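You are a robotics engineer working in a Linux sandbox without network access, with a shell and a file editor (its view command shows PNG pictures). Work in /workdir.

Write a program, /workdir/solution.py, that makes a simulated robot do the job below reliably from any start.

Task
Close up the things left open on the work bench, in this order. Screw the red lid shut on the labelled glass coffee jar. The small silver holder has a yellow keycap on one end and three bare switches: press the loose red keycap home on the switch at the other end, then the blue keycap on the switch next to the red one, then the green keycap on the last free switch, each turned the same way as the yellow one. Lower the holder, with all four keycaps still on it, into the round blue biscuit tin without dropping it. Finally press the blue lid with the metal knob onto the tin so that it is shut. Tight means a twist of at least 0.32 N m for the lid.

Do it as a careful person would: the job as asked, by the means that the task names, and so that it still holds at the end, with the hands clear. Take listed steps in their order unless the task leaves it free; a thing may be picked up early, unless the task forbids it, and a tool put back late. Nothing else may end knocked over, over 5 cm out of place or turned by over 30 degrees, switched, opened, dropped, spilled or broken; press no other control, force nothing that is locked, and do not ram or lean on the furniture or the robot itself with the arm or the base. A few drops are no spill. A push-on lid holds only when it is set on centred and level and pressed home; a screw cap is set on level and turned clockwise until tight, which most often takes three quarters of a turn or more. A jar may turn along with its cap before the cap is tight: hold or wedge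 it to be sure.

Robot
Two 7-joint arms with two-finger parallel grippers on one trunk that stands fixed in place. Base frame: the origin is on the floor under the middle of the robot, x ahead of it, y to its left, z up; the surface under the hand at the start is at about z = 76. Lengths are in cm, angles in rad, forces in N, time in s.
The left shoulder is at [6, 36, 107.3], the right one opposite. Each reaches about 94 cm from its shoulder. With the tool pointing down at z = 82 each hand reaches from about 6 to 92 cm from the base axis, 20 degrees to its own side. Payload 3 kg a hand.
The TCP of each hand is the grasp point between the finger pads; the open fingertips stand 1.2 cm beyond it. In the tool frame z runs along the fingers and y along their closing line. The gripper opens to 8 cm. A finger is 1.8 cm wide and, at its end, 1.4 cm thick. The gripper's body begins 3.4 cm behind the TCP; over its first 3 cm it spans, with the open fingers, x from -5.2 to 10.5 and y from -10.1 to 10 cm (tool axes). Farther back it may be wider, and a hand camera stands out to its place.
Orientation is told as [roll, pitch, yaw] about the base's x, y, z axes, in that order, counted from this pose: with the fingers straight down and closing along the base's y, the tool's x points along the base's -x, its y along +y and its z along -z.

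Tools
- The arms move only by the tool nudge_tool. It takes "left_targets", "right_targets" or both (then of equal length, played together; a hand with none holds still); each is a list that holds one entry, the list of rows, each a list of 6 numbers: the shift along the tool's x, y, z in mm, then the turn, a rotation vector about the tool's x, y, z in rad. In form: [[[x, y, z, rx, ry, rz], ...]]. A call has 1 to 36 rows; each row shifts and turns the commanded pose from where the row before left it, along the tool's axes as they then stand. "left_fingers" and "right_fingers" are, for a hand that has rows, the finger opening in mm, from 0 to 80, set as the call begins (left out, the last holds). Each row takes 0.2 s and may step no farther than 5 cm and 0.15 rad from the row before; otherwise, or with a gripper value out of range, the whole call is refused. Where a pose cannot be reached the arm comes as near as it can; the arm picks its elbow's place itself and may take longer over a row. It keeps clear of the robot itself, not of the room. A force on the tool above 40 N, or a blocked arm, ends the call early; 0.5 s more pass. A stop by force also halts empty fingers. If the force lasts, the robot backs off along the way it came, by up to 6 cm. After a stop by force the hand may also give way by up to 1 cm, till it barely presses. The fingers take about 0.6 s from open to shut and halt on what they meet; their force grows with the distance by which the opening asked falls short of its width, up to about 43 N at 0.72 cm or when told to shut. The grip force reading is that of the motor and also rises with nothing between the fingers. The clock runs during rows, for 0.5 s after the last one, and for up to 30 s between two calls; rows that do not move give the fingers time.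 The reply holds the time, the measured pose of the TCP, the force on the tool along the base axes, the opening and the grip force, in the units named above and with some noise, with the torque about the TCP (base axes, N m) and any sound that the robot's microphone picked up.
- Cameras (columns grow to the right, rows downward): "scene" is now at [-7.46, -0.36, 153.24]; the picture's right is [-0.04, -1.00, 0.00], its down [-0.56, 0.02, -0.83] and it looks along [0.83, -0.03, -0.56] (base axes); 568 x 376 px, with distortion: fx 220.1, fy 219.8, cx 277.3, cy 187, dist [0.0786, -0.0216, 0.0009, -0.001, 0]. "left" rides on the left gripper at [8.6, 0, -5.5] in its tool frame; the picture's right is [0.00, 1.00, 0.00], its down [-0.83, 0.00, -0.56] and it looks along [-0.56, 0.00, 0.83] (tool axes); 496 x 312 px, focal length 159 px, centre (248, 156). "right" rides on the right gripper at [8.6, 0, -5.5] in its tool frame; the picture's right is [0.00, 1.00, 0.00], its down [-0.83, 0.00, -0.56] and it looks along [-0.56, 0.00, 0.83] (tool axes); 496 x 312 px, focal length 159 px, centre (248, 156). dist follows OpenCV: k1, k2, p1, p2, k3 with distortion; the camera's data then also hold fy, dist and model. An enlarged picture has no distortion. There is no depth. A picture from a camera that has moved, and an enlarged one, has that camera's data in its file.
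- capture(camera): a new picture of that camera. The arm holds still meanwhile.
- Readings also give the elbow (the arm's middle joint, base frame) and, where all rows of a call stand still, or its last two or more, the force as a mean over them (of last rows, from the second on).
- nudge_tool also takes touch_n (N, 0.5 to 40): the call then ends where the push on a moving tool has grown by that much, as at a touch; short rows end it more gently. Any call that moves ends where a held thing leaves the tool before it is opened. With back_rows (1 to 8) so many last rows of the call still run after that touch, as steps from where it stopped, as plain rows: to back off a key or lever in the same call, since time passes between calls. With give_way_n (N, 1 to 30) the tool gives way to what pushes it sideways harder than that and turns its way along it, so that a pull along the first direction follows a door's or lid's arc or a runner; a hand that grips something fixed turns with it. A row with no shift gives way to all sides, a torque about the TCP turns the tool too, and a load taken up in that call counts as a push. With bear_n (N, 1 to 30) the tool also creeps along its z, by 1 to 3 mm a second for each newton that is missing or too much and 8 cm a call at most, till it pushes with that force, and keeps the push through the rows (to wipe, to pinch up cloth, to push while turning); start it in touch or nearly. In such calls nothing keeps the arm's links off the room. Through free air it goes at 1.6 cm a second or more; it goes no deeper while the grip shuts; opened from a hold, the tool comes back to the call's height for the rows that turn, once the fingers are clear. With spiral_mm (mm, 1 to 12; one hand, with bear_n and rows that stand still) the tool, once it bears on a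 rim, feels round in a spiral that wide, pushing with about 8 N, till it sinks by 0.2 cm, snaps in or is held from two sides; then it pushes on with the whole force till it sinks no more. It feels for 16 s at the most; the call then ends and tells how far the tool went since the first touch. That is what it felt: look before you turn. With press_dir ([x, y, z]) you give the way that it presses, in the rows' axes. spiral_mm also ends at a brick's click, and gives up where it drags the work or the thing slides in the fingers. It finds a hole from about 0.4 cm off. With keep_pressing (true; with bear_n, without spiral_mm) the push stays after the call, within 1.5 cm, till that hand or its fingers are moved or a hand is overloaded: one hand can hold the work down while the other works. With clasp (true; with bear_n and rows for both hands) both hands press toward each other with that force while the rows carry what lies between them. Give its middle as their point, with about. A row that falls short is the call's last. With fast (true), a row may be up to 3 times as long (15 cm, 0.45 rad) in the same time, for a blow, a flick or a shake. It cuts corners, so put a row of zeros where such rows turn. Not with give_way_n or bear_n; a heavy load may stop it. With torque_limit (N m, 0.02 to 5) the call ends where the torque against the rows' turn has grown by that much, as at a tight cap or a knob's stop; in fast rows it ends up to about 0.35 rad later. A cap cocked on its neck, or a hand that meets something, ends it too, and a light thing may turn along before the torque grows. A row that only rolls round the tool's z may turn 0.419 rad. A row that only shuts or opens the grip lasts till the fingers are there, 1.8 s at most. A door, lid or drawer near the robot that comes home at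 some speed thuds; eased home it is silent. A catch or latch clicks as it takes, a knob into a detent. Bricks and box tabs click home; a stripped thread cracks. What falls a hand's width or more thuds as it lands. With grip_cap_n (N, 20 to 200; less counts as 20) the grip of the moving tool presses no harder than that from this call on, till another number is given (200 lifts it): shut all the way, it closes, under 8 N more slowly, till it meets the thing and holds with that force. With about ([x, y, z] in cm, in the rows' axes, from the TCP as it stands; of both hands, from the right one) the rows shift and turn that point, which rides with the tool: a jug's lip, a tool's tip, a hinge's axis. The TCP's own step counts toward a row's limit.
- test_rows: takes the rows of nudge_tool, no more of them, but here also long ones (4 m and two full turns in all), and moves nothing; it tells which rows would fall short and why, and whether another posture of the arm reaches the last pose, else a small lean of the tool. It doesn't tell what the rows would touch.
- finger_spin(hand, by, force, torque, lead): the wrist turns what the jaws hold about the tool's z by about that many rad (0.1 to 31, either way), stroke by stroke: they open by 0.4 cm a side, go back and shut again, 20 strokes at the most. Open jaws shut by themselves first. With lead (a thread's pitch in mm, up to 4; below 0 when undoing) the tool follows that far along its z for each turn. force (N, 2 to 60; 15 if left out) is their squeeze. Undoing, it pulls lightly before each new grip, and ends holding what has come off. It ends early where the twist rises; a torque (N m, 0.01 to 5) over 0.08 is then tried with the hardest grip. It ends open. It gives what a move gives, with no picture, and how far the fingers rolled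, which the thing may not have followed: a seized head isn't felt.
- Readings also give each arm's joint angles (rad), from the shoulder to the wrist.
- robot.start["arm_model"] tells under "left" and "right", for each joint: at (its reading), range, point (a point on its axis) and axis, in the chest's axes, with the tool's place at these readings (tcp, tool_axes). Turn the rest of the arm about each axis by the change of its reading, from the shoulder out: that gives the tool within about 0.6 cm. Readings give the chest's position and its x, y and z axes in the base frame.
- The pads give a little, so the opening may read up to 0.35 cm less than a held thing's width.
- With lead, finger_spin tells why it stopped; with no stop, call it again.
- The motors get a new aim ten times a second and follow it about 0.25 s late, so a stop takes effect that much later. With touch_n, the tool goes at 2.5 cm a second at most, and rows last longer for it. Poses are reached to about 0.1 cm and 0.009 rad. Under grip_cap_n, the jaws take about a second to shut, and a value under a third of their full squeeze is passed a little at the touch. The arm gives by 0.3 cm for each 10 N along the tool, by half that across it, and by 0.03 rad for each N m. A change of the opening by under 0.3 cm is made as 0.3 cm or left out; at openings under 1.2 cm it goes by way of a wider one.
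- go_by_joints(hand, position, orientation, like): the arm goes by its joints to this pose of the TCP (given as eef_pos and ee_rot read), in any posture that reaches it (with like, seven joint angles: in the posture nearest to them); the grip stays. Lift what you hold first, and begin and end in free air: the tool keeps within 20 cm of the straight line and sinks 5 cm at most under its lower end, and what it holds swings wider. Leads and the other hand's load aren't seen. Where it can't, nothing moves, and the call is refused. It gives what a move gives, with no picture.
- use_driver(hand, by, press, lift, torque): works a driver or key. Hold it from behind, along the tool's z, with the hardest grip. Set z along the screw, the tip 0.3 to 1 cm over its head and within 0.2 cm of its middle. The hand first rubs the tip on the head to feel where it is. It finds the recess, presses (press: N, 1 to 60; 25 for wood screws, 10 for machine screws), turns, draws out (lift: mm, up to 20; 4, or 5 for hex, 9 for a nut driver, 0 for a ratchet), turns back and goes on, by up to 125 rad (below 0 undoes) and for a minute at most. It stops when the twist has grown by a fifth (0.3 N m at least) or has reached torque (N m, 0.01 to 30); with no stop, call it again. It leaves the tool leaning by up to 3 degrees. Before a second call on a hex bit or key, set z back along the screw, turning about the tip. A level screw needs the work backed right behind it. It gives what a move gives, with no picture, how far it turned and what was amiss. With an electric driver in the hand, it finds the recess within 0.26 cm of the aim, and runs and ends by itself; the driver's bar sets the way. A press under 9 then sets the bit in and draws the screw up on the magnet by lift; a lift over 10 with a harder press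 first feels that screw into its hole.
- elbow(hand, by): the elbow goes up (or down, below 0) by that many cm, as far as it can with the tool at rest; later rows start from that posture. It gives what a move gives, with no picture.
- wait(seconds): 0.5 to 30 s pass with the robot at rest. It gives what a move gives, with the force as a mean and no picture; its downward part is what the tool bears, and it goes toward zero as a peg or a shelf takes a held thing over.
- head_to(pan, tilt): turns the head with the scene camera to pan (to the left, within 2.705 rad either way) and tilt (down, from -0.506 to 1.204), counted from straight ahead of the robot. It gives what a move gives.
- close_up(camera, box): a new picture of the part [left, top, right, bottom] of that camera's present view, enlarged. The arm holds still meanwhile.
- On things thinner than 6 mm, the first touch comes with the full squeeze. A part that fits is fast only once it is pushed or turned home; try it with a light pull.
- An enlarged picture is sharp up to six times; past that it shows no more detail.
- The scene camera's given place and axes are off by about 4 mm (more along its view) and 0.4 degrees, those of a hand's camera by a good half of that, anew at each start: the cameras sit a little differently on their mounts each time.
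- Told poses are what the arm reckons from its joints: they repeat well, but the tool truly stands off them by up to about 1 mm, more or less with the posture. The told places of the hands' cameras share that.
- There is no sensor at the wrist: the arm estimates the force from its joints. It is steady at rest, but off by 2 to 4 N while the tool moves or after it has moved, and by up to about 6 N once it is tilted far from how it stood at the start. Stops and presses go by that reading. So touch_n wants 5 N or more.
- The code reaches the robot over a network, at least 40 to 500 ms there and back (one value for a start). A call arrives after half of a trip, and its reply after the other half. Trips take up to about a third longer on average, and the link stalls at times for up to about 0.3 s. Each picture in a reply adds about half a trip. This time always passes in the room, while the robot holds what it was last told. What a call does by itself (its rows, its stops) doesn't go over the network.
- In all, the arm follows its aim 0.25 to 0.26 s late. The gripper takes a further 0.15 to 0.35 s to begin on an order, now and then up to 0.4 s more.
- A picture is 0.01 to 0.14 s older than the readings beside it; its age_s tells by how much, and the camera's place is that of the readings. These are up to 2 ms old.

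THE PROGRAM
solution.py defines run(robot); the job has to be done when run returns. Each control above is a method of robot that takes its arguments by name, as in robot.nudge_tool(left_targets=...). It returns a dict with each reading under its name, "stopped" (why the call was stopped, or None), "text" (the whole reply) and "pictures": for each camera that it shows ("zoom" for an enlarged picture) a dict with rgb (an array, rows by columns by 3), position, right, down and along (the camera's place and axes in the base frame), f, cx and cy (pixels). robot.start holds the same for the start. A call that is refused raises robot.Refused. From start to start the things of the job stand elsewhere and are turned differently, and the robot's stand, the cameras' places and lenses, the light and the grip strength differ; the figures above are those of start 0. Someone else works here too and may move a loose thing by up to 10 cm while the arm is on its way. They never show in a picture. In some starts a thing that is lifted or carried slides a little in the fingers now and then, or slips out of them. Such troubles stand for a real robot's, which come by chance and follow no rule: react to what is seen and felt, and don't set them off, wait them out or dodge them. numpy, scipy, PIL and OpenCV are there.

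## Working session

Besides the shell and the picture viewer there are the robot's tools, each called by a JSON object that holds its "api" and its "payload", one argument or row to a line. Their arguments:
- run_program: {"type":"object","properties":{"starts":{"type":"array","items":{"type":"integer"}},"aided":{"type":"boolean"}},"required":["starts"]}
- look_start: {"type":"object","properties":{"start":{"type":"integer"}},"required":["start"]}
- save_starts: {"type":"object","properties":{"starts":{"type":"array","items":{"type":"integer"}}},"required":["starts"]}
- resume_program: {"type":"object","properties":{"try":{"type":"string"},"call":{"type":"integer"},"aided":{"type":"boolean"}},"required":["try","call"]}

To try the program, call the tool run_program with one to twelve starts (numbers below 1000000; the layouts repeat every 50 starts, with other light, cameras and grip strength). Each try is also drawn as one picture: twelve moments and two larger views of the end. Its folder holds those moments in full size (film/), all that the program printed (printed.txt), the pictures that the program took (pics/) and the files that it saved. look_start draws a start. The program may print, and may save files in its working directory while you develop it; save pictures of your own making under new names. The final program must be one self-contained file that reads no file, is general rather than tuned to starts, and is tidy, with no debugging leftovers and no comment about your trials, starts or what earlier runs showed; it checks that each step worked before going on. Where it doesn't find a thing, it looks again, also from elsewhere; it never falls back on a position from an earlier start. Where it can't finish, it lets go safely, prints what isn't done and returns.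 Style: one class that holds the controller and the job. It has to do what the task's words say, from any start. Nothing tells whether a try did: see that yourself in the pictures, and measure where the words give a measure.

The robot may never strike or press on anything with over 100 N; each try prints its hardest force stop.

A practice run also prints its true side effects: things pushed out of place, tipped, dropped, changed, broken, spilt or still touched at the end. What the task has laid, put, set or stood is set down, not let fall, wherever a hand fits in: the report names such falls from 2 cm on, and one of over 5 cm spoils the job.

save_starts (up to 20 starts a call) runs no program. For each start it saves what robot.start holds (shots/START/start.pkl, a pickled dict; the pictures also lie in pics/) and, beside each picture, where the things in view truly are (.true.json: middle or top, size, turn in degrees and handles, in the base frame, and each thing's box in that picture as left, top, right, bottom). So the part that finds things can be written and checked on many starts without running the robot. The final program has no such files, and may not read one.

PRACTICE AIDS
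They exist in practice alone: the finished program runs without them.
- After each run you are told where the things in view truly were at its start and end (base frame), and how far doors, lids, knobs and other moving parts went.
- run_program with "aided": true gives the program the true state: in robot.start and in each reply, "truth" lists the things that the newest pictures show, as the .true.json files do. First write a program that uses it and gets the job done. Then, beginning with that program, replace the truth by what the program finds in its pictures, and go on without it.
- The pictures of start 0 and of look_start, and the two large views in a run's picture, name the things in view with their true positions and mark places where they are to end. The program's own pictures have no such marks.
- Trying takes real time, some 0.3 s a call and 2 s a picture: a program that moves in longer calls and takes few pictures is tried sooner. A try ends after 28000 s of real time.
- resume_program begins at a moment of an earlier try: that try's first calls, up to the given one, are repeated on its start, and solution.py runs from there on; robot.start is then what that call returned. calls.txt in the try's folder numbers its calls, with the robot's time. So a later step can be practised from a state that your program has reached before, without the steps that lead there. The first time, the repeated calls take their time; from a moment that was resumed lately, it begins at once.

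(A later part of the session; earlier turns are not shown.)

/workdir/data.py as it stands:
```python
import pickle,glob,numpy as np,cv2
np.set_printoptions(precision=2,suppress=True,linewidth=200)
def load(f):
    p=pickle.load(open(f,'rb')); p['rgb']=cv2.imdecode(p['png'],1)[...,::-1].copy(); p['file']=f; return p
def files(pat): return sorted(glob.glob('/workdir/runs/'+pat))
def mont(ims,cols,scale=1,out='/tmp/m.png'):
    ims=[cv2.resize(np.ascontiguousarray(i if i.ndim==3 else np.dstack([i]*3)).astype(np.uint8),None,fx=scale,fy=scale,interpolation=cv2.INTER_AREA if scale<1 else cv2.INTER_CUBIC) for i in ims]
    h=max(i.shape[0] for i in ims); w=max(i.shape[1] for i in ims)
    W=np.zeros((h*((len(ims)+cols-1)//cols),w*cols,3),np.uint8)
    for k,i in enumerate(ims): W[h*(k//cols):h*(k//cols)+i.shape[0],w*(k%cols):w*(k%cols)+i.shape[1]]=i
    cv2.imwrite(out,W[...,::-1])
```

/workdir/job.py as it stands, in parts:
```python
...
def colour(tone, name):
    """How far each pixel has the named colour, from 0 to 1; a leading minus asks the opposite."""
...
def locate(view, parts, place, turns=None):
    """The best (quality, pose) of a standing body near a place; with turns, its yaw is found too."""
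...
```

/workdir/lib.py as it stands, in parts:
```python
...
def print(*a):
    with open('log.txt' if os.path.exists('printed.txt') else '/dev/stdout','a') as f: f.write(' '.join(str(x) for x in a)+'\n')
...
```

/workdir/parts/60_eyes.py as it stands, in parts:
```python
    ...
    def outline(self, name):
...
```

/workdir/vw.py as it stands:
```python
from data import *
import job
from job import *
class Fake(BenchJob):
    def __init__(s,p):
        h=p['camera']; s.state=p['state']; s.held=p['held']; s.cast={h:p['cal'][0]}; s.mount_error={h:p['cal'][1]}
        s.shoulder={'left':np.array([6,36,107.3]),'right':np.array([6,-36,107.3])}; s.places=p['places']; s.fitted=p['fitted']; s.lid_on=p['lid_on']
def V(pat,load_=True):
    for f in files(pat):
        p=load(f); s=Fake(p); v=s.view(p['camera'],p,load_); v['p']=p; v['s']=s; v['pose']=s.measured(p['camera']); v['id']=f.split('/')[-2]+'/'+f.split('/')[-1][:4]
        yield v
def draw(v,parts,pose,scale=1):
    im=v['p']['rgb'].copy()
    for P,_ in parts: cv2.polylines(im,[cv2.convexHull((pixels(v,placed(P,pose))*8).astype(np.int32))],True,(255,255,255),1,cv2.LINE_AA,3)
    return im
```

View /workdir/runs/038_start163/film.png

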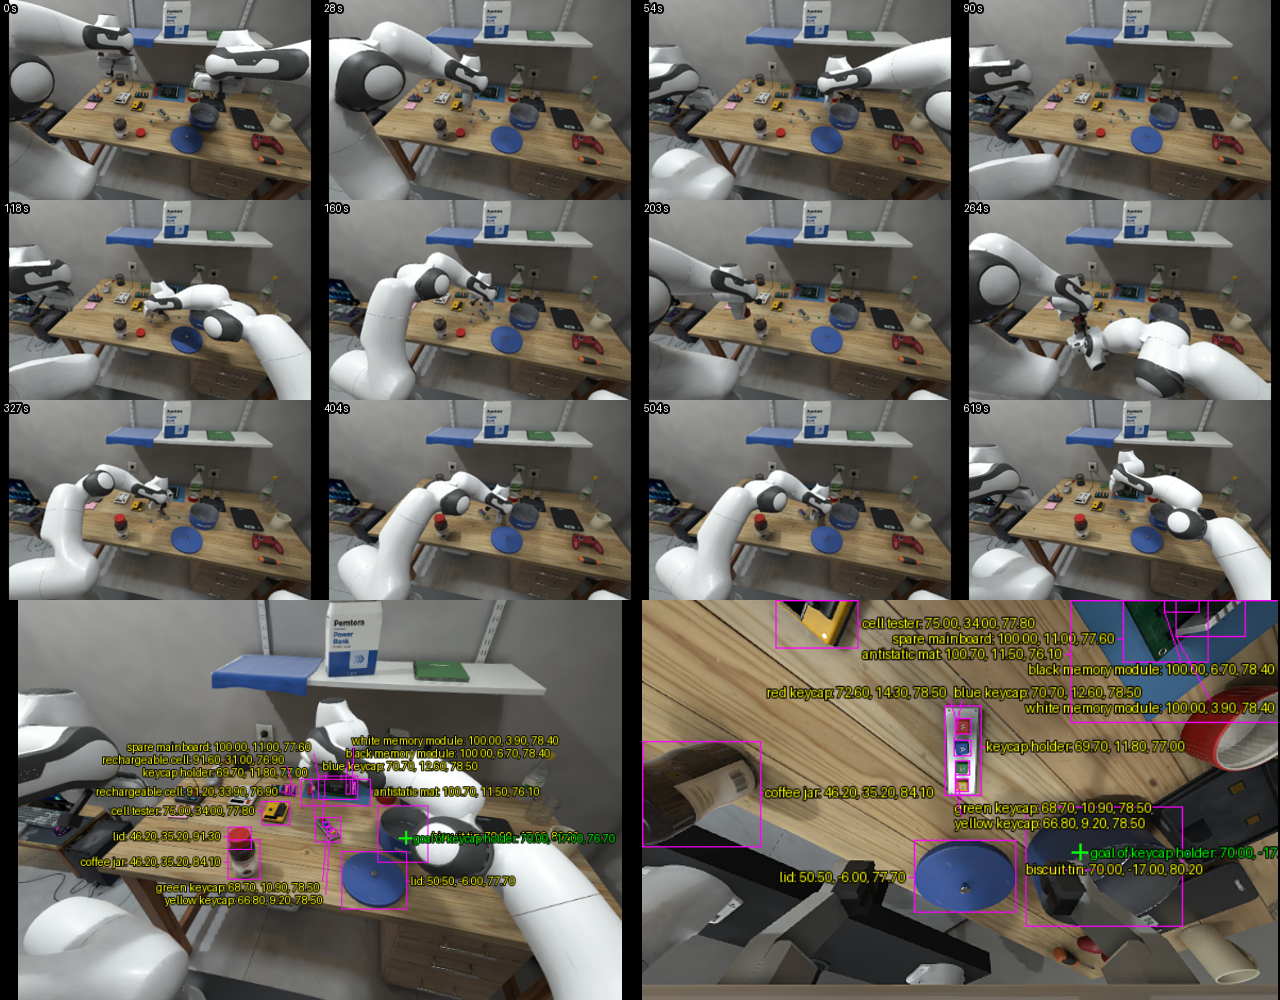

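```bash
cd /workdir; sed -n '417,450p' runs/038_start163/log.txt | sed 's/  */ /g' | cut -c1-260; ls runs/038_start163/*holder*; sed -n '300,416p' runs/038_start163/log.txt | grep "INHAND\|locate\|put_back\|snap" | sed 's/  */ /g' | cut -c1-200
```

```text
PRINT done: fitting the green keycap
285 586.8 l travel<park<travel [ 33.34 56.13 108.03 -0. -0. -0. ] F [-0.1, 0.7, 0.8] Tz -0.1 g 0.0 25.2 
286 591.8 r travel<look_into_tin<holder_is_in_tin [ 73.86 -16.89 97.46 -0. 0. -0. ] F [-0.1, 1.3, -0.3] Tz 0.12 g 8.0 0.1 
287 close_up right tin
 locate Q 0.45 [ 69.93 -16.77 76. 0. 0. 0. ]
 ERR right None seen 0.0 76.0 None
 blob red 0.0
288 600.4 r travel<fetch<pack_holder [70.36 12.71 84.98 3.86 0.26 -0. ] F [1.3, 0.8, -0.9] Tz 0.24 g 5.8 0.0 
289 close_up right holder
 locate Q 0.55 [69.7 11.69 76. 3.86 0. 0. ]
 blob yellow 1.8
 ERR right None seen 0.0 76.0 None
TROUBLE the holder is not where it was
PRINT trouble: the holder is not where it was
290 603.6 r set_fingers<recover<_run_code [70.35 12.72 84.99 3.86 0.26 -0. ] F [1.2, 0.9, -0.9] Tz 0.25 g 7.0 0.0 
291 607.5 r recover<_run_code<_run_module_as_main [70.32 12.66 97.93 3.86 0.04 -0. ] F [1.0, 0.4, 0.3] Tz 0.25 g 7.0 0.2 
PRINT trouble: no clear way for the right hand
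292 610.2 r set_fingers<recover<_run_code [70.36 12.62 97.99 3.86 0.04 -0. ] F [1.4, -0.2, 0.0] Tz 0.21 g 8.0 0.1 
293 611.2 r recover<_run_code<_run_module_as_main [70.35 12.64 98.02 3.86 0.04 -0. ] F [1.5, 0.0, 0.3] Tz 0.19 g 8.0 0.1 
PRINT trouble: no clear way for the right hand
294 612.8 r set_fingers<recover<_run_code [70.35 12.64 98.02 3.86 0.04 -0. ] F [1.6, -0.1, 0.3] Tz 0.19 g 8.0 0.2 
295 613.8 r recover<_run_code<_run_module_as_main [70.35 12.64 98.02 3.86 0.04 -0. ] F [1.5, -0.1, 0.3] Tz 0.18 g 8.0 0.1 
PRINT trouble: no clear way for the right hand
296 615.3 r set_fingers<recover<finish [70.35 12.64 98.02 3.86 0.04 -0. ] F [1.4, -0.1, 0.4] Tz 0.19 g 8.0 0.2 
297 616.4 r recover<finish<_run_code [70.35 12.64 98.02 3.86 0.04 -0. ] F [1.4, -0.1, 0.3] Tz 0.2 g 8.0 0.0 
TROUBLE no clear way for the right hand
PRINT trouble: no clear way for the right hand
298 617.9 r set_fingers<recover<_run_code [70.35 12.64 98.02 3.86 0.04 -0. ] F [1.5, 0.0, 0.3] Tz 0.2 g 8.0 0.1 
299 619.1 r recover<_run_code<_run_module_as_main [70.35 12.64 98.02 3.86 0.04 -0. ] F [1.6, -0.1, 0.3] Tz 0.18 g 8.0 0.0 
PRINT trouble: no clear way for the right hand
PRINT not done: lowering the holder into the tin
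PRINT not done: shutting the tin
PRINT not done: standing the jar back
runs/038_start163/p055_left_z_holder.pkl
runs/038_start163/p119_left_z_holder.pkl
runs/038_start163/p145_left_z_holder.pkl
runs/038_start163/p268_left_z_holder.pkl
runs/038_start163/p289_right_z_holder.pkl
 INHAND green keycap q 0.94 [ 0.22 0.14 -0.13] roll -0.092 None
210 462.6 l lower<put_back<fetch [69.16 -0.02 77.32 -2.04 0. 0. ] F [0.4, 1.7, 0.0] Tz 0.01 g 1.65 10.2 
212 466.1 l let_go<put_back<fetch [69.12 -0.02 81.33 -2.04 0. 0. ] F [0.0, 0.9, 1.7] Tz -0.07 g 2.85 0.1 
 locate Q 0.81 [69.07 0.09 76. -5.18 0. 0. ]
 locate Q 0.81 [69.08 0.12 76. 1.1 0. 0. ]
 INHAND green keycap q 0.53 [-0.02 -0.42 -0.15] roll -0.082 None
225 484.8 l lower<put_back<fetch [69.04 0.14 77.25 -2.04 0. 0. ] F [0.2, 0.7, -0.1] Tz 0.03 g 1.65 10.1 
227 488.5 l let_go<put_back<fetch [69.06 0.15 81.29 -2.04 0. 0. ] F [0.0, 0.4, 0.0] Tz -0.08 g 2.85 0.0 
 locate Q 0.84 [68.98 0.1 76. -5.18 0. 0. ]
 locate Q 0.83 [68.97 0.14 76. 1.1 0. 0. ]
 INHAND green keycap q 0.86 [-0.05 0.15 0.5 ] roll 0.008 None
239 506.2 l lower<put_back<fetch [68.94 0.17 77.39 -2.04 0. 0. ] F [-0.6, 0.9, 3.5] Tz -0.02 g 1.6 6.7 
241 509.6 l let_go<put_back<fetch [68.92 0.14 81.24 -2.04 0. 0. ] F [0.1, 0.0, 0.6] Tz 0.0 g 2.8 0.0 
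 locate Q 0.84 [68.98 0.09 76. -5.19 0. 0. ]
 locate Q 0.84 [68.99 0.08 76. 1.09 0. 0. ]
 INHAND green keycap q 0.55 [ 0.14 -0.37 -0.17] roll -0.196 None
253 527.1 l lower<put_back<fetch [68.96 0.06 77.39 -2.04 0. 0. ] F [-1.9, 1.0, 3.4] Tz -0.02 g 1.65 9.7 
255 530.6 l let_go<put_back<fetch [68.94 0.07 81.28 -2.04 0. 0. ] F [-0.1, -0.1, 0.1] Tz -0.01 g 2.85 0.0 
 locate Q 0.83 [69.12 0.02 76. -5.19 0. 0. ]
 locate Q 0.83 [69.12 -0. 76. 1.1 0. 0. ]
 locate Q 0.86 [69.7 11.78 76. 3.86 0. 0. ]
 INHAND green keycap q 0.97 [ 0.02 -0.1 -0.02] roll -0.148 None
282 577.3 l press<put_on_switch<fit_keycap [68.82 10.88 80.14 0.71 0. -0. ] F [-4.2, 3.4, 14.2] Tz 0.08 g 0.0 25.7 ['heard: snap']
```

```bash
cd /workdir; grep -n "TROUBLE\|PRINT" runs/038_start20016/log.txt | head -30; echo; awk '/PRINT done: fitting the blue/{f=1} f' runs/038_start20016/log.txt | sed 's/  */ /g' | cut -c1-200 | head -90
```

```text
81:PRINT done: finding the things
145:PRINT done: screwing the jar shut
300:PRINT done: fitting the red keycap
341:PRINT done: fitting the blue keycap
444:TROUBLE the green keycap cannot be taken
445:PRINT trouble: the green keycap cannot be taken
591:TROUBLE the green keycap cannot be taken
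592:PRINT trouble: the green keycap cannot be taken
739:TROUBLE the green keycap cannot be taken
740:PRINT trouble: the green keycap cannot be taken
888:TROUBLE the green keycap cannot be taken
889:PRINT trouble: the green keycap cannot be taken
893:PRINT not done: fitting the green keycap
894:PRINT not done: lowering the holder into the tin
895:PRINT not done: shutting the tin
896:PRINT not done: standing the jar back

PRINT done: fitting the blue keycap
237 490.8 l travel<inspect<fit_keycap [ 63.69 -10.22 81.13 -1.58 -0. -0. ] F [0.5, 0.1, 1.2] Tz -0.05 g 2.81 0.0 
238 close_up left green keycap
 blob green 3.2
 locate Q 0.77 [ 64.12 -10.03 76. -0. 0. 0. ]
 read_letter [0.96 0.26 0.7 0.22]
 ERR left None seen 0.0 76.0 None
239 498.3 l travel<park<travel [ 33.08 56.11 107.88 -0.01 -0. -0. ] F [0.6, -0.2, -0.3] Tz 0.07 g 2.81 0.0 
240 503.6 r travel<fetch<relocate [64.11 -9.98 81.88 1.57 0.6 0. ] F [-0.1, 0.0, -1.3] Tz -0.03 g 2.77 0.0 
241 close_up right green keycap
 blob green 2.1
 locate Q 0.62 [ 64.15 -10.05 76. 1.55 0. 0. ]
 read_letter [0.23 0.55 0.12 0.66]
 locate Q 0.56 [ 64.21 -10.25 76. -0.01 0. 0. ]
 locate Q 0.59 [ 64.5 -10.17 76. 3.14 0. 0. ]
 ERR right None seen None 76.0 None
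242 511.6 r travel<park<travel [ 33.13 -56.01 108.13 0. 0. -0. ] F [-0.1, 1.3, -0.9] Tz 0.16 g 2.77 0.1 
243 518.1 l travel<fetch<relocate [ 63.89 -10.2 81.66 -1.57 0. 0. ] F [0.3, -0.7, 1.5] Tz 0.09 g 2.81 0.1 
244 close_up left green keycap
 blob green 3.2
 locate Q 0.80 [ 64.11 -10.03 76. 0. 0. 0. ]
 read_letter [0.96 0.27 0.7 0.21]
 ERR left None seen 0.0 76.0 None
245 525.5 l travel<park<travel [ 33. 56.14 107.94 -0.01 -0. -0. ] F [1.8, 0.0, 1.3] Tz 0.03 g 2.81 0.0 
246 531.6 r travel<fetch<relocate [ 64.06 -10. 81.9 1.57 0.6 0. ] F [0.1, 0.2, -1.1] Tz 0.02 g 2.77 0.1 
247 close_up right green keycap
 blob green 2.2
 locate Q 0.62 [ 64.15 -10.05 76. 1.55 0. 0. ]
 read_letter [0.21 0.56 0.13 0.68]
 locate Q 0.56 [ 64.22 -10.24 76. 1.56 0. 0. ]
 locate Q 0.58 [ 64.51 -10.17 76. 3.13 0. 0. ]
 ERR right None seen None 76.0 None
248 539.2 r travel<park<travel [ 33.02 -56.02 108.12 0. 0. 0. ] F [0.4, 1.0, -0.3] Tz 0.11 g 2.77 0.1 
249 545.7 l travel<fetch<relocate [ 63.92 -10.18 81.67 -1.57 -0. 0. ] F [-0.3, 0.5, 1.4] Tz 0.06 g 2.81 0.1 
250 close_up left green keycap
 blob green 3.1
 locate Q 0.83 [ 64.12 -10.04 76. 1.58 0. 0. ]
 read_letter [0.26 0.68 0.21 0.96]
 ERR left None seen 0.0 76.0 None
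251 553.3 l travel<park<travel [ 33.12 56.07 107.88 -0.01 -0. -0. ] F [-0.3, 0.8, 2.0] Tz 0.08 g 2.81 0.1 
252 558.6 r travel<fetch<relocate [ 64.05 -10.02 81.91 1.58 0.6 -0. ] F [-0.5, 0.8, -0.2] Tz 0.0 g 2.77 0.0 
253 close_up right green keycap
 blob green 2.2
 locate Q 0.62 [ 64.15 -10.03 76. -0.02 0. 0. ]
 read_letter [0.65 0.21 0.56 0.11]
 locate Q 0.56 [ 64.21 -10.22 76. -0.01 0. 0. ]
 locate Q 0.58 [ 64.51 -10.15 76. 3.13 0. 0. ]
 ERR right None seen None 76.0 None
254 566.2 r travel<park<travel [ 33.01 -56.04 108.11 0. -0. -0. ] F [-0.2, 0.6, -1.2] Tz -0.05 g 2.77 0.1 
255 572.8 l travel<fetch<relocate [ 63.92 -10.2 81.67 -1.57 -0. 0. ] F [0.6, 1.6, 1.2] Tz 0.05 g 2.81 0.2 
256 close_up left green keycap
 blob green 3.2
 locate Q 0.83 [ 64.12 -10.03 76. 1.57 0. 0. ]
 read_letter [0.26 0.67 0.22 0.95]
 ERR left None seen 0.0 76.0 None
257 580.1 l travel<park<travel [ 33.07 56.11 107.9 -0. -0.01 -0. ] F [-0.1, 0.3, 0.5] Tz 0.06 g 2.81 0.1 
258 585.4 r travel<fetch<relocate [ 64.08 -10.05 81.88 1.58 0.6 0. ] F [-0.3, 1.7, -1.3] Tz -0.01 g 2.77 0.0 
259 close_up right green keycap
 blob green 2.1
 locate Q 0.62 [ 64.16 -10.05 76. 1.55 0. 0. ]
 read_letter [0.2 0.55 0.11 0.64]
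 locate Q 0.56 [ 63.83 -10.25 76. 0.01 0. 0. ]
 locate Q 0.59 [ 64.51 -10.17 76. 3.14 0. 0. ]
 ERR right None seen None 76.0 None
260 592.6 r travel<park<travel [ 33.02 -56.02 108.02 -0. -0.01 0. ] F [0.4, 1.0, -1.2] Tz -0.07 g 2.77 0.1 
261 599.2 l travel<fetch<relocate [ 63.97 -10.2 81.63 -1.57 0. 0. ] F [0.0, 1.4, 0.7] Tz 0.14 g 2.81 0.0 
262 close_up left green keycap
 blob green 3.2
 locate Q 0.84 [ 64.11 -10.03 76. 0.01 0. 0. ]
 read_letter [0.96 0.27 0.71 0.22]
 ERR left None seen 0.0 76.0 None
263 606.1 l travel<park<travel [ 33.05 56.13 107.86 -0. -0.01 -0. ] F [0.0, -0.3, 1.7] Tz 0.05 g 2.81 0.0 
264 611.4 r travel<fetch<relocate [ 64.04 -10.06 81.89 1.58 0.6 0. ] F [0.1, 0.5, -0.4] Tz -0.02 g 2.77 0.1 
265 close_up right green keycap
 blob green 2.1
 locate Q 0.62 [ 64.14 -10.07 76. 1.55 0. 0. ]
 read_letter [0.2 0.55 0.11 0.65]
 locate Q 0.56 [ 64.2 -10.26 76. -0.02 0. 0. ]
 locate Q 0.58 [ 64.5 -10.19 76. 3.13 0. 0. ]
 ERR right None seen None 76.0 None
266 618.8 r travel<park<travel [ 33.04 -55.97 108.04 -0. 0. 0. ] F [-0.5, 1.7, -0.7] Tz 0.06 g 2.77 0.0 
267 625.3 l travel<fetch<relocate [ 64. -10.21 81.66 -1.57 -0. 0. ] F [1.3, 1.8, 1.3] Tz 0.03 g 2.81 0.0 
268 close_up left green keycap
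 blob green 3.1
 locate Q 0.83 [ 64.11 -10.03 76. 1.58 0. 0. ]
 read_letter [0.26 0.7 0.22 0.96]
 ERR left None seen 0.0 76.0 None
269 632.2 l travel<park<travel [ 33.03 56.1 107.92 -0.01 -0. -0. ] F [1.5, -0.2, 0.5] Tz 0.05 g 2.81 0.0 
270 637.6 r travel<fetch<relocate [ 64.07 -10.05 81.9 1.58 0.6 0. ] F [0.0, 1.1, -0.4] Tz -0.02 g 2.77 0.0 
271 close_up right green keycap
```

```bash
cd /workdir; python3 -c "
from data import *
fs=files('038_start163/p289*')+files('038_start163/p055*')+files('038_start163/p268*')+files('038_start163/p223*')+files('038_start163/p224*')+files('038_start163/p238*')+files('038_start163/p252*')+files('038_start20016/p238*')+files('038_start20016/p241*')+files('038_start20016/p244*')
print(fs)
mont([load(f)['rgb'] for f in fs],3,0.8)
"; grep -n "mount_error" runs/038_start163/log.txt runs/038_start20016/log.txt
```

```text
['/workdir/runs/038_start163/p289_right_z_holder.pkl', '/workdir/runs/038_start163/p055_left_z_holder.pkl', '/workdir/runs/038_start163/p268_left_z_holder.pkl', '/workdir/runs/038_start163/p224_left_z_heldgreenkeycap.pkl', '/workdir/runs/038_start163/p238_left_z_heldgreenkeycap.pkl', '/workdir/runs/038_start163/p252_left_z_heldgreenkeycap.pkl', '/workdir/runs/038_start20016/p238_left_z_greenkeycap.pkl', '/workdir/runs/038_start20016/p241_right_z_greenkeycap.pkl', '/workdir/runs/038_start20016/p244_left_z_greenkeycap.pkl']
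runs/038_start163/log.txt:14:      mount_error [-0.12  0.02 -0.1   0.04  0.09  0.02]
runs/038_start163/log.txt:29:      mount_error [-0.04  0.12 -0.13 -0.    0.1  -0.07]
runs/038_start163/log.txt:59:      mount_error [-0.   -0.09  0.19 -0.01 -0.    0.  ]
runs/038_start163/log.txt:72:      mount_error [ 0.02 -0.01  0.02 -0.   -0.01 -0.  ]
runs/038_start20016/log.txt:14:      mount_error [-0.02 -0.01  0.11 -0.01 -0.02  0.01]
runs/038_start20016/log.txt:28:      mount_error [-0.18  0.19  0.15  0.13 -0.13  0.13]
runs/038_start20016/log.txt:60:      mount_error [-0.    0.1  -0.14  0.03  0.   -0.  ]
runs/038_start20016/log.txt:73:      mount_error [ 0.    0.   -0.02 -0.   -0.   -0.  ]
```

View /tmp/m.png

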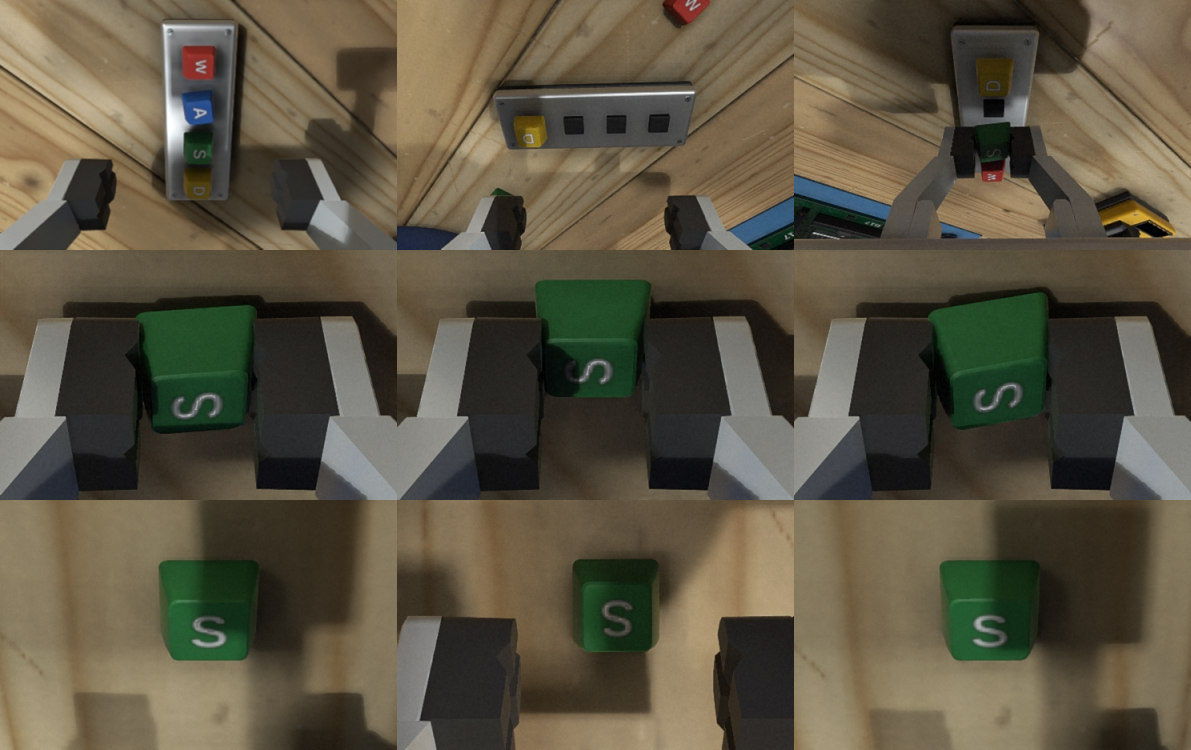

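```bash
cd /workdir; cat chk.py; python3 chk.py 037 2>&1 | cut -c1-250 | head -40; ls runs/038_start163 | grep -v pkl; python3 -c "
from vw import *
ims=[]
for pat,name in (('038_start163/p289*','holder'),('038_start20016/p241*','green keycap'),('038_start20016/p238*','green keycap')):
  for v in V(pat):
    s=v['s']; parts=s.outline(name)
    q,pose=locate(v,parts,s.places[name],(0,.1,-.1)); print(q,pose,s.places[name])
    ims.append(draw(v,parts,pose))
    ims.append(255*np.nan_to_num(colour(v['tone'],parts[0][1])).clip(0,1))
mont(ims,2,1.2)
"
```

```text
"""independent check of runs from the logged truth"""
import sys,re,glob
from data import *
from job import tool_axes,heading,wrap
for d in sorted(glob.glob('/workdir/runs/'+sys.argv[1]+'*')):
    L=open(d+'/log.txt').read().split('\n'); out=[d.split('/')[-1]]
    fs=sorted(glob.glob(d+'/p*_z_tin.pkl'))
    if fs:
        T=pickle.load(open(fs[-1],'rb'))['truth']
        if 'holder' in T and 'yellow keycap' in T:
            H=T['holder']; u=heading(np.radians(H['yaw']))
            for c in ('red','blue','green','yellow'):
                t=T.get(c+' keycap')
                out.append('%s %.1f/%.1f/%d'%(c[0],np.subtract(t['centre'],H['centre'])@u,t['centre'][2]-H['centre'][2],np.degrees(wrap(np.radians(t['yaw']-T['yellow keycap']['yaw'])))) if t else c+'?')
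            out.append('Htilt %s'%H['tilt'])
    tz=[re.search(r'Tz (\S+)',l).group(1) for l in L if 'twist_tight<' in l and 'stopped' in l and 'set_fingers' not in l]
    out.append('Tz '+','.join(tz)); out.append('snaps %d'%sum('heard: snap' in l for l in L))
    out.append('presses %d'%sum('put_on_switch' in l and 'set_fingers<' in l for l in L)); out.append('putback %d'%sum('lower<put_back' in l for l in L))
    out.append('other '+str(set(re.findall(r'heard: (?!snap)[^\']*',' '.join(L)))))
    prev=None
    for l in L:
        m=re.match(r'\s*(\d+)\s+\S+ ([lr]) (\S+) \[(.*?)\].* g (\S+) \S+ \(\[(.*?)\], (\d+)\)',l)
        if m:
            pose=np.array(m[4].split(),float); o=tool_axes(pose).T@(np.array(m[6].split(','),float)-pose[:3])
            if prev is not None and np.linalg.norm(o-prev[0])>.3 and not re.search('lower|pack_holder|press|coax|run_lid',m[3].split('<')[0]): out.append('\n    slide %s %s %s -> %s tilt %s->%s g %s'%(m[1],m[3],prev[0],o,prev[1],m[7],m[5]))
            prev=(o,m[7])
        elif re.match(r'\s*\d+\s+\S+ [lr] ',l): prev=None
    print(*out)
037_start12 r -4.0/1.5/6 b -1.4/1.5/2 g 1.2/1.5/0 y 3.8/1.5/0 Htilt 0 Tz 0.14,0.0,-0.03 snaps 4 presses 3 putback 2 other set()
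037_start13 r -3.9/1.5/0 b -1.3/1.5/0 g 1.3/1.5/0 y 3.9/1.5/0 Htilt 0 Tz 0.13,-0.27 snaps 4 presses 3 putback 6 other set()
037_start16 r -3.9/1.5/0 b -1.4/1.5/0 g 1.3/1.5/0 y 3.9/1.5/0 Htilt 0 Tz 0.01,-0.08 snaps 4 presses 3 putback 3 other set()
037_start18 r -3.9/1.5/0 b -1.3/1.5/0 g 1.3/1.5/0 y 3.9/1.5/0 Htilt 0 Tz 0.06,-0.16,0.19 snaps 4 presses 3 putback 2 other set()
037_start19 r -4.0/1.5/0 b -1.3/1.5/0 g 1.3/1.5/0 y 3.9/1.5/0 Htilt 0 Tz -0.2,-0.15 snaps 4 presses 3 putback 1 other set()
037_start20 r -4.0/1.5/0 b -1.3/1.5/0 g 1.3/1.5/0 y 3.9/1.5/0 Htilt 0 Tz -0.07,0.15 snaps 4 presses 3 putback 2 other set()
037_start22 r -3.9/1.5/2 b -1.3/1.5/2 g 1.3/1.5/0 y 3.9/1.5/0 Htilt 0 Tz -0.56,-0.09 snaps 4 presses 3 putback 6 other set()
037_start24 r -3.8/1.5/-2 b -1.3/1.5/0 g 1.4/1.5/0 y 4.0/1.5/0 Htilt 0 Tz 0.01,-0.07 snaps 4 presses 3 putback 7 other set()
037_start26 r -3.8/1.5/-4 b -1.3/1.5/0 g 1.4/1.5/0 y 3.9/1.5/0 Htilt 0 Tz -0.18,-0.02 snaps 4 presses 3 putback 2 other set()
037_start27 r -3.9/1.5/0 b -1.3/1.5/0 g 1.3/1.5/0 y 3.9/1.5/0 Htilt 0 Tz 0.09,-0.05,0.11 snaps 4 presses 4 putback 9 other set()
037_start8 r -4.0/1.5/0 b -1.3/1.5/0 g 1.3/1.5/0 y 3.9/1.5/0 Htilt 0 Tz 0.01,0.02 snaps 4 presses 3 putback 2 other set()
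037_start9 r -3.9/1.5/0 b -1.3/1.5/0 g 1.4/1.5/-2 y 3.9/1.5/0 Htilt 0 Tz 0.18,0.25 snaps 4 presses 3 putback 2 other set()
calls.txt
film
film.png
log.txt
pics
printed.txt
solution.py
0.546875 [69.7  11.69 76.    3.86  0.    0.  ] [69.7  11.78 76.    3.86]
0.640625 [ 63.86 -10.05  76.     0.02   0.     0.  ] [ 64.12 -10.03  76.    -0.  ]
0.765625 [ 64.12 -10.03  76.    -0.     0.     0.  ] [ 63.75 -10.25  76.     0.  ]
```

View /tmp/m.png

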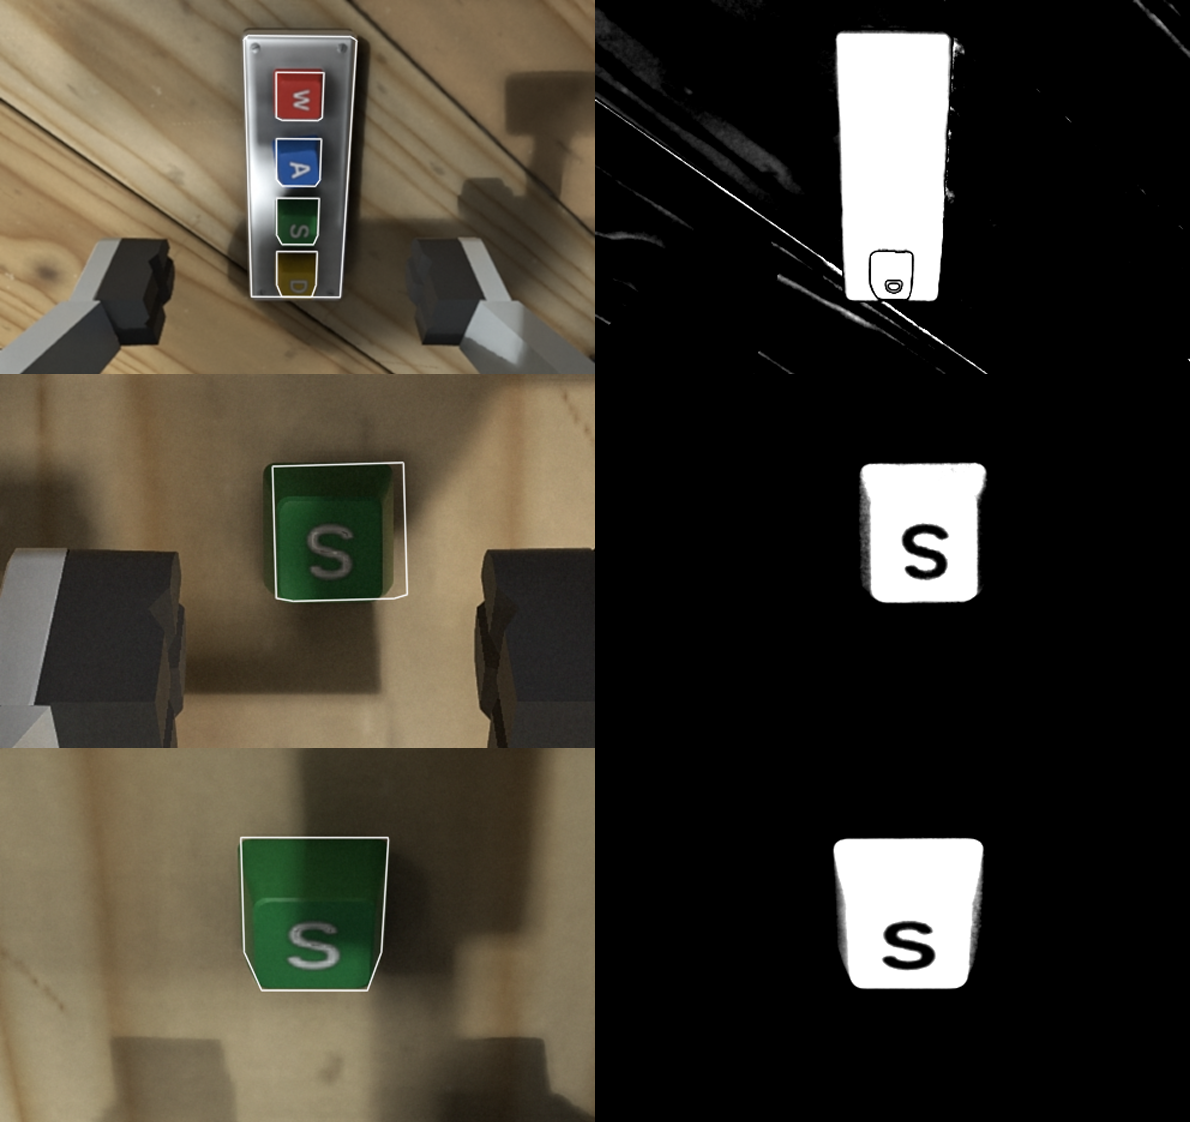

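```bash
cd /workdir; for s in 29 51 1005; do echo == $s; grep -n "TROUBLE\|PRINT done\|INHAND\|passed its\|held thing left\|heard\|lower<put_back\|tip_key\|let_go<set_down" runs/038_start$s/log.txt | sed 's/  */ /g' | awk '{ if ($0 ~ /lower<put_back/) printf "PB; "; else if ($0 ~ /INHAND/) {sub(/.*INHAND/,""); sub(/None/,""); printf "%s; ", $0} else if ($0 ~ /let_go<set_down/) printf "SET; "; else print substr($0,1,200)}'; done
```

```text
== 29
81:PRINT done: finding the things
 red lid q 0.93 [ 0.19 -0.06 -0.07] roll 0.000 ; SET; 155:PRINT done: screwing the jar shut
PB;  red keycap q 1.00 [-0.14 -0.11 0.03] roll 0.123 ;  red keycap q 1.00 [-0.19 -0. -0.04] roll 0.134 ; 218:161 400.2 l press<put_on_switch<fit_keycap [66.37 7.84 80.12 -0.78 -0. 0. ] F [-2.8, -0.9, 14.1] Tz 0.03 g 0.0 22.3 ['heard: snap']
221:PRINT done: fitting the red keycap
 blue keycap q 1.00 [-0.03 -0.07 -0.06] roll 0.103 ;  blue keycap q 0.97 [-0.05 -0.01 0.01] roll 0.201 ; 257:186 448.6 l press<put_on_switch<fit_keycap [68.07 6.06 80.12 -0.77 0. 0. ] F [-3.2, 1.3, 13.7] Tz -0.26 g 0.0 19.1 ['heard: snap']
260:PRINT done: fitting the blue keycap
 green keycap q 1.00 [-0.09 0.04 -0. ] roll -0.110 ; SET; PB; 362:245 593.3 r travel<hover_over_switch<put_on_switch [67.7 -4.99 79.65 0.98 -0. 0. ] F [0.4, -1.2, -1.0] Tz -0.11 g 1.37 0.0 ['stopped in row 2 (right hand): the held thing left the tool; the comman
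363:TROUBLE the green keycap slipped
 green keycap q 0.97 [-0.09 -0. 0.47] roll 0.005 ; PB;  green keycap q 0.51 [ 0.02 0.49 -0.2 ] roll 0.121 ; PB;  green keycap q 0.49 [-0.03 0.52 -0.3 ] roll 0.212 ; PB;  green keycap q 1.00 [ 0.09 -0.02 -0.02] roll -0.003 ; PB; 522:348 809.3 r set_fingers<pinch_keycap<take [67.91 -5.14 77.24 0.99 0. 0. ] F [-1.3, -0.1, 2.7] Tz 0.06 g 1.65 8.5 ['stopped in row 1 (right hand): the force on the tool passed its limit at 40 N (th
 green keycap q 0.97 [ 0.04 -0.04 -0.07] roll -0.118 ;  green keycap q 0.93 [ 0.14 0.05 -0.07] roll -0.173 ; 542:362 838.1 r press<put_on_switch<fit_keycap [69.95 4.4 80.15 -0.76 0. 0. ] F [-2.2, -1.3, 11.2] Tz -0.14 g 0.0 20.1 ['heard: snap']
545:PRINT done: fitting the green keycap
578:PRINT done: lowering the holder into the tin
596:396 928.4 r press<shut_tin<_run_code [ 69.62 -22.16 86.28 0. -0.01 0. ] F [-4.2, 1.1, 13.1] Tz -0.26 g 2.01 28.3 ['heard: snap']
600:PRINT done: shutting the tin
601:PRINT done: standing the jar back
== 51
81:PRINT done: finding the things
 red lid q 0.81 [ 0.03 -0.13 0.11] roll 0.000 ; SET; 145:PRINT done: screwing the jar shut
PB;  red keycap q 0.68 [-0.13 0.18 0.04] roll -0.171 ;  red keycap q 0.90 [ 0.12 -0.03 0.03] roll -0.181 ;  red keycap q 1.00 [ 0.02 -0.07 0.02] roll 0.039 ; PB;  red keycap q 1.00 [ 0.08 -0.08 -0.08] roll -0.045 ; PB;  red keycap q 1.00 [ 0.09 -0.04 -0.07] roll -0.019 ; PB;  red keycap q 1.00 [ 0.09 -0.06 -0.12] roll -0.040 ; PB;  red keycap q 1.00 [ 0.08 -0.04 -0.08] roll -0.024 ; PB;  red keycap q 1.00 [-0.12 -0.01 0.17] roll -0.010 ; 363:249 465.9 l press<put_on_switch<fit_keycap [72.15 7.68 80.15 -2.8 0. 0. ] F [-4.4, 4.1, 13.3] Tz -0.03 g 0.0 27.9 ['heard: snap']
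366:PRINT done: fitting the red keycap
 blue keycap q 1.00 [-0.05 0.08 0.15] roll -0.004 ; PB;  blue keycap q 0.73 [0.01 0.19 0.03] roll -0.139 ;  blue keycap q 0.94 [ 0.07 -0.04 0.17] roll -0.138 ;  blue keycap q 0.97 [ 0.09 -0.06 0.02] roll -0.132 ;  blue keycap q 0.97 [-0.14 -0.09 0.13] roll -0.124 ; 475:325 578.9 l press<put_on_switch<fit_keycap [69.76 6.8 80.15 -2.81 0.01 0. ] F [-1.4, 4.1, 12.6] Tz -0.1 g 0.0 25.5 ['heard: snap']
478:PRINT done: fitting the blue keycap
 green keycap q 1.00 [0.01 0.04 0.02] roll -0.108 ; SET; PB;  green keycap q 1.00 [ 0.07 0.14 -0.1 ] roll -0.158 ;  green keycap q 0.91 [-0.2 -0.07 0.22] roll -0.159 ; 572:386 670.5 l press<put_on_switch<fit_keycap [67.34 5.97 80.15 -2.81 -0. -0. ] F [-4.5, 5.0, 9.5] Tz -0.08 g 0.0 24.9 ['heard: snap']
575:PRINT done: fitting the green keycap
612:PRINT done: lowering the holder into the tin
629:423 759.8 r lower<shut_tin<_run_code [ 69.69 -17.25 86.37 -0. 0. -0. ] F [-0.3, 1.3, -2.3] Tz 0.3 g 2.01 35.8 ['heard: snap', 'stopped in row 13 (right hand): the force on the tool changed by as m
633:PRINT done: shutting the tin
634:PRINT done: standing the jar back
== 1005
83:PRINT done: finding the things
 red lid q 0.98 [-0.06 -0.02 -0.15] roll 0.000 ; 130:PRINT done: screwing the jar shut
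SET;  red keycap q 0.97 [ 0.23 0.09 -0.13] roll -0.128 ; PB;  red keycap q 0.04 [-0.27 0.01 -0.36] roll -0.206 ; PB;  red keycap q 0.91 [ 0.21 0.1 -0.1 ] roll -0.135 ; PB;  red keycap q 0.97 [0. 0.08 0.57] roll 0.002 ; PB;  red keycap q 0.88 [-0.01 0.09 -0.12] roll -0.164 ;  red keycap q 0.91 [-0.33 -0.04 0.04] roll -0.166 ; 284:199 375.1 l press<put_on_switch<fit_keycap [67.81 9.44 80.22 -3.26 0.01 -0. ] F [-2.4, 1.5, 13.7] Tz 0.0 g 0.0 26.0 ['heard: snap']
287:PRINT done: fitting the red keycap
SET; PB; PB;  blue keycap q 0.70 [ 0.13 0.19 -0.09] roll -0.110 ;  blue keycap q 0.97 [-0.07 -0.11 0. ] roll -0.106 ; 389:270 483.9 l press<put_on_switch<fit_keycap [65.37 9.7 80.21 -3.26 0. 0. ] F [-2.9, 0.5, 8.6] Tz 0.15 g 0.0 26.5 ['heard: snap']
392:PRINT done: fitting the blue keycap
 green keycap q 1.00 [ 0.15 -0.02 -0.09] roll -0.034 ; PB;  green keycap q 0.00 [0. 0. 0.] roll 0.000 ; PB;  green keycap q 0.94 [ 0. -0.02 0.53] roll -0.001 ; PB;  green keycap q 0.91 [ 0.08 -0.16 -0.06] roll 0.042 ; PB;  green keycap q 0.62 [ 0.14 -0.33 -0.06] roll 0.040 ; PB; SET; PB;  green keycap q 1.00 [ 0.14 -0.06 -0.06] roll 0.028 ; PB;  green keycap q 1.00 [ 0.2 -0.08 -0.07] roll 0.037 ; PB;  green keycap q 1.00 [ 0.19 -0.04 -0.02] roll -0.004 ; PB;  green keycap q 0.97 [ 0.18 -0.1 0.04] roll 0.108 ; PB;  green keycap q 1.00 [0.01 0.06 0.07] roll 0.007 ; 692:459 733.7 l press<put_on_switch<fit_keycap [62.78 10.08 80.19 -0.12 0. -0. ] F [-3.5, 3.1, 9.4] Tz 0.1 g 0.0 26.0 ['heard: snap']
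695:PRINT done: fitting the green keycap
730:PRINT done: lowering the holder into the tin
749:496 815.5 r press<shut_tin<_run_code [ 65.46 -16.59 86.3 0. -0. 0. ] F [-4.5, -2.5, 12.6] Tz 0.14 g 2.0 37.5 ['heard: snap']
753:PRINT done: shutting the tin
SET; 771:PRINT done: standing the jar back
```

```bash
cd /workdir; python3 -c "
from vw import *
for v in V('038_start20016/p241*'):
    t=v['tone']; print(t.shape)
    for x in range(212,340,4):
        c=t[150,x]; print(x,np.round([c[0]-c[1],c[2]-c[1],c[1]],2),end=' | ')
"; ls runs/03[678]*/p*keycap.pkl | grep -v held | wc -l; nproc
```

```text
(312, 496, 3)
212 [ 0.13 -0.22 -0.57] | 216 [ 0.13 -0.25 -0.69] | 220 [-0.03 -0.35 -0.85] | 224 [-0.09 -0.4  -0.81] | 228 [-0.16 -0.46 -0.91] | 232 [-0.74 -0.57 -0.66] | 236 [-0.8  -0.57 -0.56] | 240 [-0.83 -0.57 -0.57] | 244 [-0.85 -0.61 -0.62] | 248 [-0.8  -0.59 -0.69] | 252 [-0.79 -0.56 -0.78] | 256 [-0.79 -0.58 -0.96] | 260 [-0.6  -0.5  -1.14] | 264 [-0.33 -0.29 -1.16] | 268 [-0.08 -0.11 -0.87] | 272 [-0.04 -0.04 -0.64] | 276 [-0.01 -0.06 -0.53] | 280 [-0.01 -0.01 -0.44] | 284 [-0.03 -0.03 -0.57] | 288 [-0.08 -0.1  -0.81] | 292 [-0.58 -0.51 -1.18] | 296 [-0.7  -0.61 -1.06] | 300 [-0.76 -0.66 -1.06] | 304 [-0.7  -0.57 -1.05] | 308 [-0.74 -0.67 -1.08] | 312 [-0.73 -0.61 -1.08] | 316 [-0.67 -0.62 -1.18] | 320 [-0.06 -0.33 -0.66] | 324 [ 0.01 -0.39 -0.52] | 328 [ 0.07 -0.21 -0.22] | 332 [ 0.11 -0.19 -0.21] | 336 [ 0.11 -0.17 -0.12] | 677
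2
```

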